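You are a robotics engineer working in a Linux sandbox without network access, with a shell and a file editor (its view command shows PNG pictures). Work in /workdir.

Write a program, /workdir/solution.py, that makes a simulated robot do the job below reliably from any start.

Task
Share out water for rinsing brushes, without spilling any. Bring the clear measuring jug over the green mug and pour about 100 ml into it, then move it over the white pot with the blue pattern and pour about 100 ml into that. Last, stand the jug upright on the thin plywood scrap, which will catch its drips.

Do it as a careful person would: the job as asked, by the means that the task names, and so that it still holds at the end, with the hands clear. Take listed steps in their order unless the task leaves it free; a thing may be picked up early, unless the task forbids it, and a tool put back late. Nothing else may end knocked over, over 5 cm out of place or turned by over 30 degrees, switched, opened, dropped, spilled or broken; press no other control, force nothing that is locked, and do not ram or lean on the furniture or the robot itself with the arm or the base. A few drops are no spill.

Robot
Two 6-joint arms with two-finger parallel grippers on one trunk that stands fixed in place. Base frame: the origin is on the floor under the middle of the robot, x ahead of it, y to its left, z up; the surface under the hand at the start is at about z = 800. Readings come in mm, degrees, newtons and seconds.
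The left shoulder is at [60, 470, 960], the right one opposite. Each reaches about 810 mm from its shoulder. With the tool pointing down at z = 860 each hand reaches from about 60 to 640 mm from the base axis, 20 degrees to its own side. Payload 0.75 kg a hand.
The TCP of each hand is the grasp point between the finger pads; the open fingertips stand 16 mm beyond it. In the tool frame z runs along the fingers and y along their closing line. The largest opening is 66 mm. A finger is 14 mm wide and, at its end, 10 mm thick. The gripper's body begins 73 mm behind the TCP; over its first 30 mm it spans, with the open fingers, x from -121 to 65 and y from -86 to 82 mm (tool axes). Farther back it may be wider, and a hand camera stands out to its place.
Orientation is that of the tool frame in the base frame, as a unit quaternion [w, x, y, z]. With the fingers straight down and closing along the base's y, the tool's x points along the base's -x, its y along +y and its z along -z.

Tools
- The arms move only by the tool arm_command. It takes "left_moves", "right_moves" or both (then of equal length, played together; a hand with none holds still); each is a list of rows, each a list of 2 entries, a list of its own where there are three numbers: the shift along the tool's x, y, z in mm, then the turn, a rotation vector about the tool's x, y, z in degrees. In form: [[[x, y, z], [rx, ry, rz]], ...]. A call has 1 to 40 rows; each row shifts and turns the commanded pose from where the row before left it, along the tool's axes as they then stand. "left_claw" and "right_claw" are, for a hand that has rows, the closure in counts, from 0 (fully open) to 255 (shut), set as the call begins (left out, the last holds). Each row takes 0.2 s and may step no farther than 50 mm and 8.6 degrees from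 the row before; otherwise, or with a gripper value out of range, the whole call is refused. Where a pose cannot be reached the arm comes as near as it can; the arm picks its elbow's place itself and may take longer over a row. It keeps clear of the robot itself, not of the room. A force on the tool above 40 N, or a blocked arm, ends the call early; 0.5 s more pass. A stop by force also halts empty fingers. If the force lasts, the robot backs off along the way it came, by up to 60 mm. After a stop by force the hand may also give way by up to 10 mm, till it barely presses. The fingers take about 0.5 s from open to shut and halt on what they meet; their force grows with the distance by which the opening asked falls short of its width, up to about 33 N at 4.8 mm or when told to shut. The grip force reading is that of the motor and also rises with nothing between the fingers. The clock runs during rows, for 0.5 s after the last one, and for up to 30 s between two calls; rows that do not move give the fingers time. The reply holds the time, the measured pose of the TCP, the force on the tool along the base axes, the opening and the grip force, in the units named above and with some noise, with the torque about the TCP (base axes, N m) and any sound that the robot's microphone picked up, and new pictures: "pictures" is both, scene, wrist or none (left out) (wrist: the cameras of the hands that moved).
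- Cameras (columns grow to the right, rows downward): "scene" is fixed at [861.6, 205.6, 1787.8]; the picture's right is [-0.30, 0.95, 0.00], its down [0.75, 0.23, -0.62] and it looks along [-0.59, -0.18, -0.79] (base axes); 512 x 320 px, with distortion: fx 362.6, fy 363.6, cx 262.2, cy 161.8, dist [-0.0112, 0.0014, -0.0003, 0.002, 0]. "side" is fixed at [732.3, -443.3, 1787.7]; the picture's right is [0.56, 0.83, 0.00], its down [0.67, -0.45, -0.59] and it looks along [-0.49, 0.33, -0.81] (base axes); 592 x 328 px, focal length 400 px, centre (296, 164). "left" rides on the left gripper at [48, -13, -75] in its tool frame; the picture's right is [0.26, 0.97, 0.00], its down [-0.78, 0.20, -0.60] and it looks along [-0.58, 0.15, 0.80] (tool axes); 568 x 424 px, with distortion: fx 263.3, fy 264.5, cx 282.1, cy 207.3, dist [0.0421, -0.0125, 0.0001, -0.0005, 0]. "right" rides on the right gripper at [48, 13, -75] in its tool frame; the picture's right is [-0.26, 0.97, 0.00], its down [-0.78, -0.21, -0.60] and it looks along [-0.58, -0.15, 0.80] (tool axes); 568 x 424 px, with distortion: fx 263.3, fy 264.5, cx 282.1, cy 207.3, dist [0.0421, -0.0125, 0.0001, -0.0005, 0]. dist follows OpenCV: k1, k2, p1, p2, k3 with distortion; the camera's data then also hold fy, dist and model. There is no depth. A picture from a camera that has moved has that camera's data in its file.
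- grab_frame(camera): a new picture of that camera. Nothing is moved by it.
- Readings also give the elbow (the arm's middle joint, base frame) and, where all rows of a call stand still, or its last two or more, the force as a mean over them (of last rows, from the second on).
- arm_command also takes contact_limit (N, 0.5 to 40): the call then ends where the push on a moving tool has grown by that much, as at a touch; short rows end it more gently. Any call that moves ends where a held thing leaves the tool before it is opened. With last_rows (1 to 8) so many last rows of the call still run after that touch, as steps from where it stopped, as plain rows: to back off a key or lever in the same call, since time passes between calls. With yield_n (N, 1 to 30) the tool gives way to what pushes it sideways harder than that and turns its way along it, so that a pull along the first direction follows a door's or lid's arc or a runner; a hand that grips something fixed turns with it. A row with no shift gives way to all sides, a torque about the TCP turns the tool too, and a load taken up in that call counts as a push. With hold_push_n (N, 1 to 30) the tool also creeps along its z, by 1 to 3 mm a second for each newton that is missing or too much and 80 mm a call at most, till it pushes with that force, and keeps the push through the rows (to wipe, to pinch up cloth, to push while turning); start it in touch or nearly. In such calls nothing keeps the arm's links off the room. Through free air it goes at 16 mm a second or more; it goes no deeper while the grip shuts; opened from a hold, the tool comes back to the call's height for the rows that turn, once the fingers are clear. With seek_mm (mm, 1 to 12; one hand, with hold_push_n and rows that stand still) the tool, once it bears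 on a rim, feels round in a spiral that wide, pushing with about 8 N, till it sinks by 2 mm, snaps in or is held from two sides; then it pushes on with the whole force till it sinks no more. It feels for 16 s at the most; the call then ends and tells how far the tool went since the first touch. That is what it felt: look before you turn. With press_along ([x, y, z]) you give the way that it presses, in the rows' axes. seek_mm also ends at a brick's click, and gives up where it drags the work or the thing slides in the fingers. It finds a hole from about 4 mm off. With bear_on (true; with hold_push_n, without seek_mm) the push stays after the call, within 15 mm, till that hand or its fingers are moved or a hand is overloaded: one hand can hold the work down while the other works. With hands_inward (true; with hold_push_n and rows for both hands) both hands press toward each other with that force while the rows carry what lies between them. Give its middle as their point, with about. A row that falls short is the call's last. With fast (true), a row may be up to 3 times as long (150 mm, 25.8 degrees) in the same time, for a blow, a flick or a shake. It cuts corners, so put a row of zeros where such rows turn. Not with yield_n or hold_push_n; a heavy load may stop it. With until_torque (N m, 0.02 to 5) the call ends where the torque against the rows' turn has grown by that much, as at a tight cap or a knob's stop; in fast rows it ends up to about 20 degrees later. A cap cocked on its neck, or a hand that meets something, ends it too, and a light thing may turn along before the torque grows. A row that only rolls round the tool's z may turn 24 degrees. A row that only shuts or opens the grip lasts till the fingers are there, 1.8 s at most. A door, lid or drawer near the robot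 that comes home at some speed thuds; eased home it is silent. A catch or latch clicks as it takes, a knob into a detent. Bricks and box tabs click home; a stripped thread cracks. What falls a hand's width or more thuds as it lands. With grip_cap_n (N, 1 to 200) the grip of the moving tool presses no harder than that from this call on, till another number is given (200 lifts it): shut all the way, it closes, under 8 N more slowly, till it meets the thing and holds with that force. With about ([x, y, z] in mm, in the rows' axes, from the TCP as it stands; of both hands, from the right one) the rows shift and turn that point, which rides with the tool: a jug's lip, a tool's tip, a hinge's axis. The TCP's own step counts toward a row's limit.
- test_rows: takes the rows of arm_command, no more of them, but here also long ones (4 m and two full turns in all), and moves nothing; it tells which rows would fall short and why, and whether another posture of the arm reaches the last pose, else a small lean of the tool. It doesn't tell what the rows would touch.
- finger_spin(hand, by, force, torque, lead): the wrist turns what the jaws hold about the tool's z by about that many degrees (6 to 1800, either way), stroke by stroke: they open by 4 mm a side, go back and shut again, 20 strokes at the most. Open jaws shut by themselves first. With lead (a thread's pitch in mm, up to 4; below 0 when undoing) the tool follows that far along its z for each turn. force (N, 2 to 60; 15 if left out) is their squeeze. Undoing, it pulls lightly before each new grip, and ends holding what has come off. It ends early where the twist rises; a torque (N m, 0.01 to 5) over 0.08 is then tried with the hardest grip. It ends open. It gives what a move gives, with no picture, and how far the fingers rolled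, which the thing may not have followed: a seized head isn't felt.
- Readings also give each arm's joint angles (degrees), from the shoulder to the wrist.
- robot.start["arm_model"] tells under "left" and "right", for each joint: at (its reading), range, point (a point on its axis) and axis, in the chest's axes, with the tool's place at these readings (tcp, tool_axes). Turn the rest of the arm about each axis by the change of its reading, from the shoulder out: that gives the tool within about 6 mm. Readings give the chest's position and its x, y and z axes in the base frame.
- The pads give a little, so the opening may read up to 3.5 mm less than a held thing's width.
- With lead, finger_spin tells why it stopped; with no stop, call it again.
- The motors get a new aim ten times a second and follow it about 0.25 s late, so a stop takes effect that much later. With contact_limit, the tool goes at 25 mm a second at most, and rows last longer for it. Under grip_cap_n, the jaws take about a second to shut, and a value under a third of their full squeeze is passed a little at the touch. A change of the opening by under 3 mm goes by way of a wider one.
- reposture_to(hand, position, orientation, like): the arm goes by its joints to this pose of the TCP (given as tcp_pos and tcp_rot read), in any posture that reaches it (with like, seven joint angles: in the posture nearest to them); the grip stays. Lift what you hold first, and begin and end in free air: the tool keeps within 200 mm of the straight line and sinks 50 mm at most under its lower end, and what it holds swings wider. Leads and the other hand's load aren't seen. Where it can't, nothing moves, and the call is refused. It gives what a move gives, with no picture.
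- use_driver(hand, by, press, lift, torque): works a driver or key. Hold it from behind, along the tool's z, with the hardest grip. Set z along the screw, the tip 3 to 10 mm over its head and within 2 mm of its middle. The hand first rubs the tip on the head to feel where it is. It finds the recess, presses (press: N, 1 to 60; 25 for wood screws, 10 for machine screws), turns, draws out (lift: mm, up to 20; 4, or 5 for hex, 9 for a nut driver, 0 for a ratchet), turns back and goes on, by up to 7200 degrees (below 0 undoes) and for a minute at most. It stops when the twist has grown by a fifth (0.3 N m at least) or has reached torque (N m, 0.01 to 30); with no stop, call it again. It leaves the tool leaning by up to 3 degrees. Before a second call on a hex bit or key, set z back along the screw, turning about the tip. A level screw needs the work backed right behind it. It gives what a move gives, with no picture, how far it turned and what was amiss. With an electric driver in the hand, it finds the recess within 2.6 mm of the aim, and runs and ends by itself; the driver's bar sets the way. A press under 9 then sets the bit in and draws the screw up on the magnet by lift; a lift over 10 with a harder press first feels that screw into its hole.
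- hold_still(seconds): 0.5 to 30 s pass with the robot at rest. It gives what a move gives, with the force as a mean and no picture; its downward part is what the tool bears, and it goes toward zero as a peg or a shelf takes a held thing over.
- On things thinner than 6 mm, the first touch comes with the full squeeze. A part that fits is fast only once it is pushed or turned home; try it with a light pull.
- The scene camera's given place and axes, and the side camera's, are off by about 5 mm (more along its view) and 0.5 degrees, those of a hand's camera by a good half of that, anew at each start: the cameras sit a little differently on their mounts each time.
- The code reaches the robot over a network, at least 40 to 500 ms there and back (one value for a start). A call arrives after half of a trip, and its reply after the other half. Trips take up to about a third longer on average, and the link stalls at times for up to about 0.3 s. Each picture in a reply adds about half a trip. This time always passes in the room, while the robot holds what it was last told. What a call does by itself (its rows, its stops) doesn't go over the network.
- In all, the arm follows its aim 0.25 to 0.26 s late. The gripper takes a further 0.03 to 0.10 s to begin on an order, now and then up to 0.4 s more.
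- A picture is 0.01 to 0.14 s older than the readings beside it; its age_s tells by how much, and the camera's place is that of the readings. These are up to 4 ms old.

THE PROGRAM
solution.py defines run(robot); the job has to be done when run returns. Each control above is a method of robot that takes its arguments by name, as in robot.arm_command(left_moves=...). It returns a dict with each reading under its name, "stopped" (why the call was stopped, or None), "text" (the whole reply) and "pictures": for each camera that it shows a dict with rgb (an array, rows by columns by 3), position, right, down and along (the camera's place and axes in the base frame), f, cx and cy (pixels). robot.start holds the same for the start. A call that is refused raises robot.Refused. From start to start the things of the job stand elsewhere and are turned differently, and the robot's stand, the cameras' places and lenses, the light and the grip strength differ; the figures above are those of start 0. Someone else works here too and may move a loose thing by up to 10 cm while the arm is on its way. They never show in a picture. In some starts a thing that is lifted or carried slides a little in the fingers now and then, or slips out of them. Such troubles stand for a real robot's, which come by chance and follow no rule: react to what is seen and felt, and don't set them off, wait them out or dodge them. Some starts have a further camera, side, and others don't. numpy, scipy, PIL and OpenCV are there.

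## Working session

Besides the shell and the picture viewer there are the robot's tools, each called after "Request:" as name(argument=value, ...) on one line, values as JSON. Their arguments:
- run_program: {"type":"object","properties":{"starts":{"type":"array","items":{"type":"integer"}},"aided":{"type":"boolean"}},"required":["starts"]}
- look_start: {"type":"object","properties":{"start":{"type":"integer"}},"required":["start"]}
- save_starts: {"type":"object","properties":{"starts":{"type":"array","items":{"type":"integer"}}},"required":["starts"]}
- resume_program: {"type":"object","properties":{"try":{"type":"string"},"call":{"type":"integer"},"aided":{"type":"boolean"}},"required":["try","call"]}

Start 0 reads:
t: 0.0
left_tcp_pos: [300.6, 469.5, 1158.1]
left_tcp_rot: [-0.002, -0.001, 1.0, 0.001]
left_contact_force: [-0.1, -0.1, 0.1]
left_moment: [0.01, 0.04, -0.02]
left_grip_width: 66.1
left_grip_force: 0.2
left_joint angles: [0.2, -19.3, 0.0, 90.8, -0.1, 108.8, 0.1]
left_elbow: [15.7, 471.4, 1262.5]
right_tcp_pos: [294.0, -198.8, 1131.7]
right_tcp_rot: [-0.003, 0.0, 1.0, -0.004]
right_contact_force: [0.7, 0.4, 0.9]
right_moment: [-0.03, 0.0, 0.03]
right_grip_width: 66.1
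right_grip_force: 0.1
right_joint angles: [49.2, 1.9, 0.0, 73.9, -0.1, 104.8, 49.1]
right_elbow: [104.7, -414.6, 1260.4]
chest position: [-0.1, -0.1, 959.8]
chest axes: [[1.0, 0.0, 0.0], [0.0, 1.0, 0.0], [0.0, 0.0, 1.0]]
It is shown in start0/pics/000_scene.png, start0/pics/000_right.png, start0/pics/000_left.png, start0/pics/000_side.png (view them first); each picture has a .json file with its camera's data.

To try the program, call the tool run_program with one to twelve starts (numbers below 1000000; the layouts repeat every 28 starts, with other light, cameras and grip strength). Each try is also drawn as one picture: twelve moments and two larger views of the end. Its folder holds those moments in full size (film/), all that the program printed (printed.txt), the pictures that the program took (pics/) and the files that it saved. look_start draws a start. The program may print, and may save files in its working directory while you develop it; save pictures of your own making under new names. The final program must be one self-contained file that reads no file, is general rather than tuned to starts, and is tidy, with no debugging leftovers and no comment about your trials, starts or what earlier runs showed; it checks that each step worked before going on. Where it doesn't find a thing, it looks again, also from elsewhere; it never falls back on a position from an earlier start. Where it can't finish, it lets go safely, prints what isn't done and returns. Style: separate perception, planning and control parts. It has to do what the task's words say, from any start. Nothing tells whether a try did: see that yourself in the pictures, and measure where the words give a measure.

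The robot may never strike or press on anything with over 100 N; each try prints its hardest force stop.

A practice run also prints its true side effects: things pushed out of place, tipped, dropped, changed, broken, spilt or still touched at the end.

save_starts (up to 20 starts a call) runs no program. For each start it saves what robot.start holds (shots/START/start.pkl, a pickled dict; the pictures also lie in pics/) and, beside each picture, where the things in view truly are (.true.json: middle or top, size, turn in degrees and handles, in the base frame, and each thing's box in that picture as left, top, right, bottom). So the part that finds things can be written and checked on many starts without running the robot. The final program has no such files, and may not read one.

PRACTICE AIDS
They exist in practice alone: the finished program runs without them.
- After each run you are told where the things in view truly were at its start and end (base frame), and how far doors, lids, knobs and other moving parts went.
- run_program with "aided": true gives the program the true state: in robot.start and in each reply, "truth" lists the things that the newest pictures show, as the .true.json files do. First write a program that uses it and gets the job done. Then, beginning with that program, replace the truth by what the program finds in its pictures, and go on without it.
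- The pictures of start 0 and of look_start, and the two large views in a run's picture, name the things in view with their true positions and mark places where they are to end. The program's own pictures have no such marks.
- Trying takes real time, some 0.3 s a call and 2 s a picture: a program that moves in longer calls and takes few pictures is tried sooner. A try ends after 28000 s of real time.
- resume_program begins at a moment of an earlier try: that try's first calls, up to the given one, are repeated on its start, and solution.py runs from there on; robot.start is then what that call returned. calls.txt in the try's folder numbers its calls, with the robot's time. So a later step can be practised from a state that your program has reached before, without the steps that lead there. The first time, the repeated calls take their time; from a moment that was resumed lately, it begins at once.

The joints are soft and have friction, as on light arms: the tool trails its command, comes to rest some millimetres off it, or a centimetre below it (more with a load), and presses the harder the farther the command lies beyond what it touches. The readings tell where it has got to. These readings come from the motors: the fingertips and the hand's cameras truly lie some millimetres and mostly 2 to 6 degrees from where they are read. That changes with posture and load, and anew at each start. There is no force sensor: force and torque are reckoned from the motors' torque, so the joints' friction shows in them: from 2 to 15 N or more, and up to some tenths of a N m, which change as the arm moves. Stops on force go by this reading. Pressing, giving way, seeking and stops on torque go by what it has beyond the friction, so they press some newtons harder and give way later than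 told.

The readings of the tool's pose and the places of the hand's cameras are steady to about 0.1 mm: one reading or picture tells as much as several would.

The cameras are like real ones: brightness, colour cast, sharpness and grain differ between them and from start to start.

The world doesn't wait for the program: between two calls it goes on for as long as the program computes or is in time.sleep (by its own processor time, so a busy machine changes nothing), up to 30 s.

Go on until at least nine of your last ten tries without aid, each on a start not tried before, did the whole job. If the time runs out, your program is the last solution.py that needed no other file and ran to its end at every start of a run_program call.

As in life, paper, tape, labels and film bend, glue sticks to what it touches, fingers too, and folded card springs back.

```bash
cd /workdir; ls -laR . | head -50; cat start0/pics/*.json; nproc; free -g; python3 -c "import cv2, scipy, numpy; print(cv2.__version__, scipy.__version__, numpy.__version__)"; pip list 2>/dev/null
```

```text
.:
total 16
drwxr-xr-x  4 agent agent 4096 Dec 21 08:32 .
drwxr-xr-x 22 root  root  4096 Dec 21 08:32 ..
drwxr-xr-x  2 agent agent 4096 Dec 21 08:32 pics
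drwxr-xr-x  3 agent agent 4096 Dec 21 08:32 start0

./pics:
total 8
drwxr-xr-x 2 agent agent 4096 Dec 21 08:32 .
drwxr-xr-x 4 agent agent 4096 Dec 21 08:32 ..

./start0:
total 12
drwxr-xr-x 3 agent agent 4096 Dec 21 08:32 .
drwxr-xr-x 4 agent agent 4096 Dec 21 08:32 ..
drwxr-xr-x 2 agent agent 4096 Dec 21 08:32 pics

./start0/pics:
total 1144
drwxr-xr-x 2 agent agent   4096 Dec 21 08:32 .
drwxr-xr-x 3 agent agent   4096 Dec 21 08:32 ..
-rw-r--r-- 1 agent agent    273 Jan  1  1970 000_left.json
-rw-r--r-- 1 agent agent 289988 Jan  1  1970 000_left.png
-rw-r--r-- 1 agent agent    277 Jan  1  1970 000_right.json
-rw-r--r-- 1 agent agent 297280 Jan  1  1970 000_right.png
-rw-r--r-- 1 agent agent    274 Jan  1  1970 000_scene.json
-rw-r--r-- 1 agent agent 243352 Jan  1  1970 000_scene.png
-rw-r--r-- 1 agent agent    195 Jan  1  1970 000_side.json
-rw-r--r-- 1 agent agent 307893 Jan  1  1970 000_side.png
{"position": [253.7, 455.9, 1232.0], "right": [-0.2553, 0.9669, 0.0017], "down": [0.7786, 0.2046, 0.5932], "along": [0.5731, 0.1527, -0.805], "f": 263.3, "cx": 282.1, "cy": 207.3, "fy": 264.5, "dist": [0.0421, -0.0125, 0.0001, -0.0005, 0], "model": "radial", "age_s": 0.12}{"position": [246.1, -185.8, 1206.6], "right": [0.2569, 0.9663, -0.0099], "down": [0.7788, -0.201, 0.5942], "along": [0.5723, -0.1604, -0.8042], "f": 263.3, "cx": 282.1, "cy": 207.3, "fy": 264.5, "dist": [0.0421, -0.0125, 0.0001, -0.0005, 0], "model": "radial", "age_s": 0.124}{"position": [861.6, 205.6, 1787.8], "right": [-0.2977, 0.9547, 0.0], "down": [0.7526, 0.2347, -0.6153], "along": [-0.5874, -0.1832, -0.7883], "f": 362.6, "cx": 262.2, "cy": 161.8, "fy": 363.6, "dist": [-0.0112, 0.0014, -0.0003, 0.002, 0], "model": "radial", "age_s": 0.118}{"position": [732.3, -443.3, 1787.7], "right": [0.5605, 0.8281, 0.0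], "down": [0.6674, -0.4518, -0.592], "along": [-0.4903, 0.3319, -0.8059], "f": 400.0, "cx": 296.0, "cy": 164.0, "age_s": 0.116}2
               total        used        free      shared  buff/cache   available
Mem:               3           0           3           0           0           3
Swap:              0           0           0
4.12.0 1.16.1 2.3.5
```

View /workdir/start0/pics/000_scene.png

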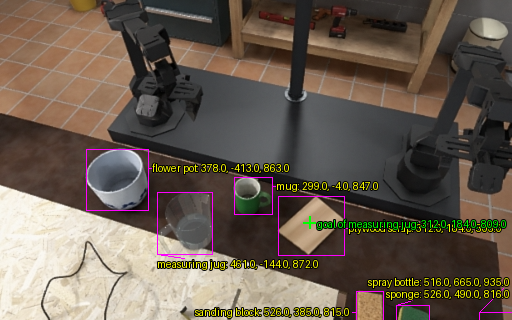

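View /workdir/start0/pics/000_right.png

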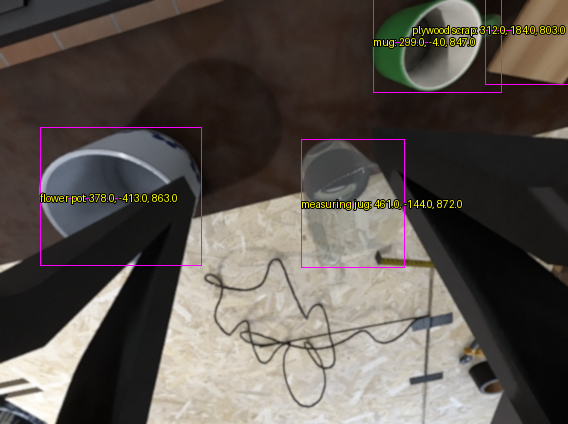

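View /workdir/start0/pics/000_left.png

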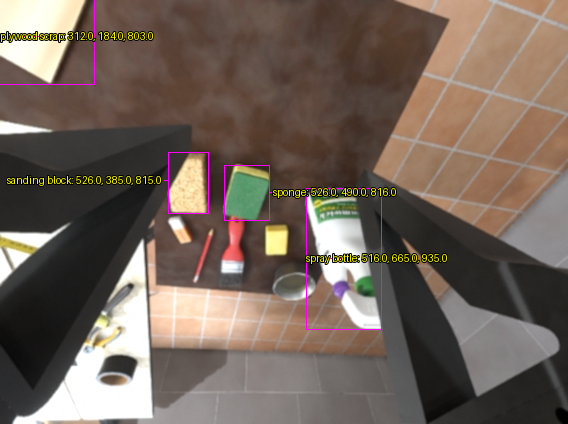

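View /workdir/start0/pics/000_side.png

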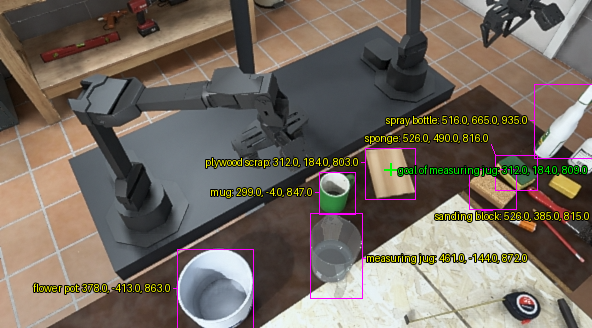

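Request:
save_starts(starts=[0,1,2,3,4,5,6,7,8,9,10,11,12,13,14,15,16,17,18,19])

```text
shots/0: start.pkl, pics/000_scene.true.json, pics/000_right.true.json, pics/000_left.true.json, pics/000_side.true.json
shots/1: start.pkl, pics/000_scene.true.json, pics/000_right.true.json, pics/000_left.true.json, pics/000_side.true.json
shots/2: start.pkl, pics/000_scene.true.json, pics/000_right.true.json, pics/000_left.true.json, pics/000_side.true.json
shots/3: start.pkl, pics/000_scene.true.json, pics/000_right.true.json, pics/000_left.true.json, pics/000_side.true.json
shots/4: start.pkl, pics/000_scene.true.json, pics/000_right.true.json, pics/000_left.true.json, pics/000_side.true.json
shots/5: start.pkl, pics/000_scene.true.json, pics/000_right.true.json, pics/000_left.true.json, pics/000_side.true.json
shots/6: start.pkl, pics/000_scene.true.json, pics/000_right.true.json, pics/000_left.true.json, pics/000_side.true.json
shots/7: start.pkl, pics/000_scene.true.json, pics/000_right.true.json, pics/000_left.true.json, pics/000_side.true.json
shots/8: start.pkl, pics/000_scene.true.json, pics/000_right.true.json, pics/000_left.true.json, pics/000_side.true.json
shots/9: start.pkl, pics/000_scene.true.json, pics/000_right.true.json, pics/000_left.true.json, pics/000_side.true.json
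shots/10: start.pkl, pics/000_scene.true.json, pics/000_right.true.json, pics/000_left.true.json, pics/000_side.true.json
shots/11: start.pkl, pics/000_scene.true.json, pics/000_right.true.json, pics/000_left.true.json, pics/000_side.true.json
shots/12: start.pkl, pics/000_scene.true.json, pics/000_right.true.json, pics/000_left.true.json, pics/000_side.true.json
shots/13: start.pkl, pics/000_scene.true.json, pics/000_right.true.json, pics/000_left.true.json, pics/000_side.true.json
shots/14: start.pkl, pics/000_scene.true.json, pics/000_right.true.json, pics/000_left.true.json, pics/000_side.true.json
shots/15: start.pkl, pics/000_scene.true.json, pics/000_right.true.json, pics/000_left.true.json, pics/000_side.true.json
shots/16: start.pkl, pics/000_scene.true.json, pics/000_right.true.json, pics/000_left.true.json, pics/000_side.true.json
shots/17: start.pkl, pics/000_scene.true.json, pics/000_right.true.json, pics/000_left.true.json, pics/000_side.true.json
shots/18: start.pkl, pics/000_scene.true.json, pics/000_right.true.json, pics/000_left.true.json, pics/000_side.true.json
shots/19: start.pkl, pics/000_scene.true.json, pics/000_right.true.json, pics/000_left.true.json, pics/000_side.true.json
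```

```bash
cd /workdir; ls -R shots/0; cat shots/0/pics/000_scene.true.json; echo; cat shots/0/pics/000_right.true.json; python3 -c "
import pickle, pprint
s=pickle.load(open('shots/0/start.pkl','rb'))
for k,v in s.items():
    if k=='pictures':
        for c,p in v.items(): print(c,{a:(b if a!='rgb' else b.shape) for a,b in p.items()})
    else: print(k, ':', v)
"
```

```text
shots/0:
pics
start.pkl

shots/0/pics:
000_left.json
000_left.png
000_left.true.json
000_right.json
000_right.png
000_right.true.json
000_scene.json
000_scene.png
000_scene.true.json
000_side.json
000_side.png
000_side.true.json
{"time_s": 0.0, "things": [{"name": "measuring jug", "centre": [461.0, -144.0, 872.0], "size": [173.0, 120.0, 145.0], "yaw": -28.0, "tilt": 0, "foot_top_z": [800.0, 945.0], "handles": [[532.0, -181.0, 880.0]], "box": [157, 192, 212, 254]}, {"name": "mug", "centre": [299.0, -4.0, 847.0], "size": [116.0, 78.0, 95.0], "yaw": 93.0, "tilt": 0, "foot_top_z": [800.0, 895.0], "handles": [[296.0, 49.0, 855.0]], "box": [234, 177, 272, 214]}, {"name": "flower pot", "centre": [378.0, -413.0, 863.0], "size": [164.0, 160.0, 125.0], "yaw": -159.0, "tilt": 0, "foot_top_z": [800.0, 925.0], "box": [86, 149, 148, 210]}, {"name": "plywood scrap", "centre": [312.0, 184.0, 803.0], "size": [175.0, 118.0, 6.0], "yaw": 150.0, "tilt": 0, "foot_top_z": [800.0, 806.0], "box": [278, 196, 344, 255]}, {"name": "spray bottle", "centre": [516.0, 665.0, 935.0], "size": [111.0, 58.0, 270.0], "yaw": -80.0, "tilt": 0, "foot_top_z": [800.0, 1070.0], "box": [479, 312, 528, 328]}, {"name": "sponge", "centre": [526.0, 490.0, 816.0], "corners": [[568.0, 456.0, 803.0], [573.0, 516.0, 803.0], [484.0, 524.0, 817.0], [479.0, 464.0, 803.0]], "top_z": 832.0, "box": [396, 305, 429, 329]}, {"name": "sanding block", "centre":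 [526.0, 385.0, 815.0], "size": [110.0, 62.0, 30.0], "yaw": -172.0, "tilt": 0, "foot_top_z": [800.0, 830.0], "box": [356, 291, 383, 329]}]}
{"time_s": 0.0, "things": [{"name": "measuring jug", "centre": [461.0, -144.0, 872.0], "size": [173.0, 120.0, 145.0], "yaw": -28.0, "tilt": 0, "foot_top_z": [800.0, 945.0], "handles": [[532.0, -181.0, 880.0]], "box": [301, 139, 404, 267]}, {"name": "mug", "centre": [299.0, -4.0, 847.0], "size": [116.0, 78.0, 95.0], "yaw": 93.0, "tilt": 0, "foot_top_z": [800.0, 895.0], "handles": [[296.0, 49.0, 855.0]], "box": [373, -3, 501, 92]}, {"name": "flower pot", "centre": [378.0, -413.0, 863.0], "size": [164.0, 160.0, 125.0], "yaw": -159.0, "tilt": 0, "foot_top_z": [800.0, 925.0], "box": [40, 127, 201, 265]}, {"name": "plywood scrap", "centre": [312.0, 184.0, 803.0], "size": [175.0, 118.0, 6.0], "yaw": 150.0, "tilt": 0, "foot_top_z": [800.0, 806.0], "box": [485, -14, 579, 84]}, {"name": "spray bottle", "centre": [516.0, 665.0, 935.0], "size": [111.0, 58.0, 270.0], "yaw": -80.0, "tilt": 0, "foot_top_z": [800.0, 1070.0]}, {"name": "sponge", "centre": [526.0, 490.0, 816.0], "corners": [[568.0, 456.0, 803.0], [573.0, 516.0, 803.0], [484.0, 524.0, 817.0], [479.0, 464.0, 803.0]], "top_z": 832.0}, {"name": "sanding block", "centre": [526.0, 385.0, 815.0], "size": [110.0, 62.0, 30.0], "yaw": -172.0, "tilt": 0, "foot_top_z": [800.0, 830.0]}]}stopped : None
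text : t: 0.0
left_tcp_pos: [300.6, 469.5, 1158.1]
left_tcp_rot: [-0.002, -0.001, 1.0, 0.001]
left_contact_force: [-0.1, -0.1, 0.1]
left_moment: [0.01, 0.04, -0.02]
left_grip_width: 66.1
left_grip_force: 0.2
left_joint angles: [0.2, -19.3, 0.0, 90.8, -0.1, 108.8, 0.1]
left_elbow: [15.7, 471.4, 1262.5]
right_tcp_pos: [294.0, -198.8, 1131.7]
right_tcp_rot: [-0.003, 0.0, 1.0, -0.004]
right_contact_force: [0.7, 0.4, 0.9]
right_moment: [-0.03, 0.0, 0.03]
right_grip_width: 66.1
right_grip_force: 0.1
right_joint angles: [49.2, 1.9, 0.0, 73.9, -0.1, 104.8, 49.1]
right_elbow: [104.7, -414.6, 1260.4]
chest position: [-0.1, -0.1, 959.8]
chest axes: [[1.0, 0.0, 0.0], [0.0, 1.0, 0.0], [0.0, 0.0, 1.0]]
t : 0.0
left_tcp_pos : [300.6, 469.5, 1158.1]
left_tcp_rot : [-0.002, -0.001, 1.0, 0.001]
left_contact_force : [-0.1, -0.1, 0.1]
left_moment : [0.01, 0.04, -0.02]
left_grip_width : 66.1
left_grip_force : 0.2
left_joint angles : [0.2, -19.3, 0.0, 90.8, -0.1, 108.8, 0.1]
left_elbow : [15.7, 471.4, 1262.5]
right_tcp_pos : [294.0, -198.8, 1131.7]
right_tcp_rot : [-0.003, 0.0, 1.0, -0.004]
right_contact_force : [0.7, 0.4, 0.9]
right_moment : [-0.03, 0.0, 0.03]
right_grip_width : 66.1
right_grip_force : 0.1
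right_joint angles : [49.2, 1.9, 0.0, 73.9, -0.1, 104.8, 49.1]
right_elbow : [104.7, -414.6, 1260.4]
chest position : [-0.1, -0.1, 959.8]
chest axes : [[1.0, 0.0, 0.0], [0.0, 1.0, 0.0], [0.0, 0.0, 1.0]]
scene {'position': array([ 861.6,  205.6, 1787.8]), 'right': array([-0.2977,  0.9547,  0.    ]), 'down': array([ 0.7526,  0.2347, -0.6153]), 'along': array([-0.5874, -0.1832, -0.7883]), 'f': 362.6, 'cx': 262.2, 'cy': 161.8, 'fy': 363.6, 'dist': array([-0.0112,  0.0014, -0.0003,  0.002 ,  0.    ]), 'model': 'radial', 'age_s': 0.118, 'rgb': (320, 512, 3)}
right {'position': array([ 246.1, -185.8, 1206.6]), 'right': array([ 0.2569,  0.9663, -0.0099]), 'down': array([ 0.7788, -0.201 ,  0.5942]), 'along': array([ 0.5723, -0.1604, -0.8042]), 'f': 263.3, 'cx': 282.1, 'cy': 207.3, 'fy': 264.5, 'dist': array([ 0.0421, -0.0125,  0.0001, -0.0005,  0.    ]), 'model': 'radial', 'age_s': 0.124, 'rgb': (424, 568, 3)}
left {'position': array([ 253.7,  455.9, 1232. ]), 'right': array([-0.2553,  0.9669,  0.0017]), 'down': array([0.7786, 0.2046, 0.5932]), 'along': array([ 0.5731,  0.1527, -0.805 ]), 'f': 263.3, 'cx': 282.1, 'cy': 207.3, 'fy': 264.5, 'dist': array([ 0.0421, -0.0125,  0.0001, -0.0005,  0.    ]), 'model': 'radial', 'age_s': 0.12, 'rgb': (424, 568, 3)}
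side {'position': array([ 732.3, -443.3, 1787.7]), 'right': array([0.5605, 0.8281, 0.    ]), 'down': array([ 0.6674, -0.4518, -0.592 ]), 'along': array([-0.4903,  0.3319, -0.8059]), 'f': 400.0, 'cx': 296.0, 'cy': 164.0, 'age_s': 0.116, 'rgb': (328, 592, 3)}
arm_model : {'left': {'at': [0.15, -19.32, 0.0, 90.84, -0.08, 108.76, 0.13], 'range': [[-175.0, 175.0], [-104.0, 70.0], [0.0, 0.0], [2.0, 178.0], [-175.0, 175.0], [-105.0, 126.0], [-175.0, 175.0]], 'point': [[60.0, 470.0, -48.1], [60.0, 470.0, 0.0], [60.0, 470.0, 0.0], [16.9, 470.1, 302.8], [206.6, 469.6, 366.2], [301.5, 469.3, 397.9], [301.0, 469.5, 293.1]], 'axis': [[0.0, 0.0, -1.0], [0.0027, 1.0, 0.0], [0.0, 0.0, 0.0], [0.0027, 1.0, 0.0], [-0.9485, 0.0026, -0.3169], [0.0022, 1.0, 0.0013], [0.0049, -0.0013, 1.0]], 'slides': [False, False, False, False, False, False, False], 'tcp': [300.6, 469.6, 198.1], 'tool_axes': [[-1.0, -0.0009, 0.0042], [-0.0009, 1.0, 0.0013], [-0.0042, 0.0013, -1.0]]}, 'right': {'at': [49.23, 1.89, 0.0, 73.91, -0.05, 104.78, 49.13], 'range': [[-175.0, 175.0], [-104.0, 70.0], [0.0, 0.0], [2.0, 178.0], [-175.0, 175.0], [-105.0, 126.0], [-175.0, 175.0]], 'point': [[60.0, -470.0, -48.0], [60.0, -470.0, 0.0], [60.0, -470.0, 0.0], [105.3, -417.4, 297.9], [231.9, -270.6, 347.0], [295.2, -197.2, 371.5], [294.6, -198.0, 266.8]], 'axis': [[0.0, 0.0, 1.0], [-0.7574, 0.653, 0.0], [0.0, 0.0, 0.0], [-0.7574, 0.653, 0.0], [0.633, 0.7342, 0.2454], [-0.7572, 0.6531, -0.0009], [-0.0058, -0.0082, -1.0]], 'slides': [False, False, False, False, False, False, False], 'tcp': [294.1, -198.8, 171.8], 'tool_axes': [[-1.0, -0.0008, 0.005], [-0.0008, 1.0, -0.0082], [-0.005, -0.0082, -1.0]]}}
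```

Request:
save_starts(starts=[20,21,22,23,24,25,26,27,28,29,30,31,32,33,34,35,36,37,38,39])

```text
shots/20: start.pkl, pics/000_scene.true.json, pics/000_right.true.json, pics/000_left.true.json, pics/000_side.true.json
shots/21: start.pkl, pics/000_scene.true.json, pics/000_right.true.json, pics/000_left.true.json, pics/000_side.true.json
shots/22: start.pkl, pics/000_scene.true.json, pics/000_right.true.json, pics/000_left.true.json, pics/000_side.true.json
shots/23: start.pkl, pics/000_scene.true.json, pics/000_right.true.json, pics/000_left.true.json, pics/000_side.true.json
shots/24: start.pkl, pics/000_scene.true.json, pics/000_right.true.json, pics/000_left.true.json, pics/000_side.true.json
shots/25: start.pkl, pics/000_scene.true.json, pics/000_right.true.json, pics/000_left.true.json, pics/000_side.true.json
shots/26: start.pkl, pics/000_scene.true.json, pics/000_right.true.json, pics/000_left.true.json, pics/000_side.true.json
shots/27: start.pkl, pics/000_scene.true.json, pics/000_right.true.json, pics/000_left.true.json, pics/000_side.true.json
shots/28: start.pkl, pics/000_scene.true.json, pics/000_right.true.json, pics/000_left.true.json, pics/000_side.true.json
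shots/29: start.pkl, pics/000_scene.true.json, pics/000_right.true.json, pics/000_left.true.json, pics/000_side.true.json
shots/30: start.pkl, pics/000_scene.true.json, pics/000_right.true.json, pics/000_left.true.json, pics/000_side.true.json
shots/31: start.pkl, pics/000_scene.true.json, pics/000_right.true.json, pics/000_left.true.json, pics/000_side.true.json
shots/32: start.pkl, pics/000_scene.true.json, pics/000_right.true.json, pics/000_left.true.json, pics/000_side.true.json
shots/33: start.pkl, pics/000_scene.true.json, pics/000_right.true.json, pics/000_left.true.json, pics/000_side.true.json
shots/34: start.pkl, pics/000_scene.true.json, pics/000_right.true.json, pics/000_left.true.json, pics/000_side.true.json
shots/35: start.pkl, pics/000_scene.true.json, pics/000_right.true.json, pics/000_left.true.json, pics/000_side.true.json
shots/36: start.pkl, pics/000_scene.true.json, pics/000_right.true.json, pics/000_left.true.json, pics/000_side.true.json
shots/37: start.pkl, pics/000_scene.true.json, pics/000_right.true.json, pics/000_left.true.json, pics/000_side.true.json
shots/38: start.pkl, pics/000_scene.true.json, pics/000_right.true.json, pics/000_left.true.json, pics/000_side.true.json
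shots/39: start.pkl, pics/000_scene.true.json, pics/000_right.true.json, pics/000_left.true.json, pics/000_side.true.json
```

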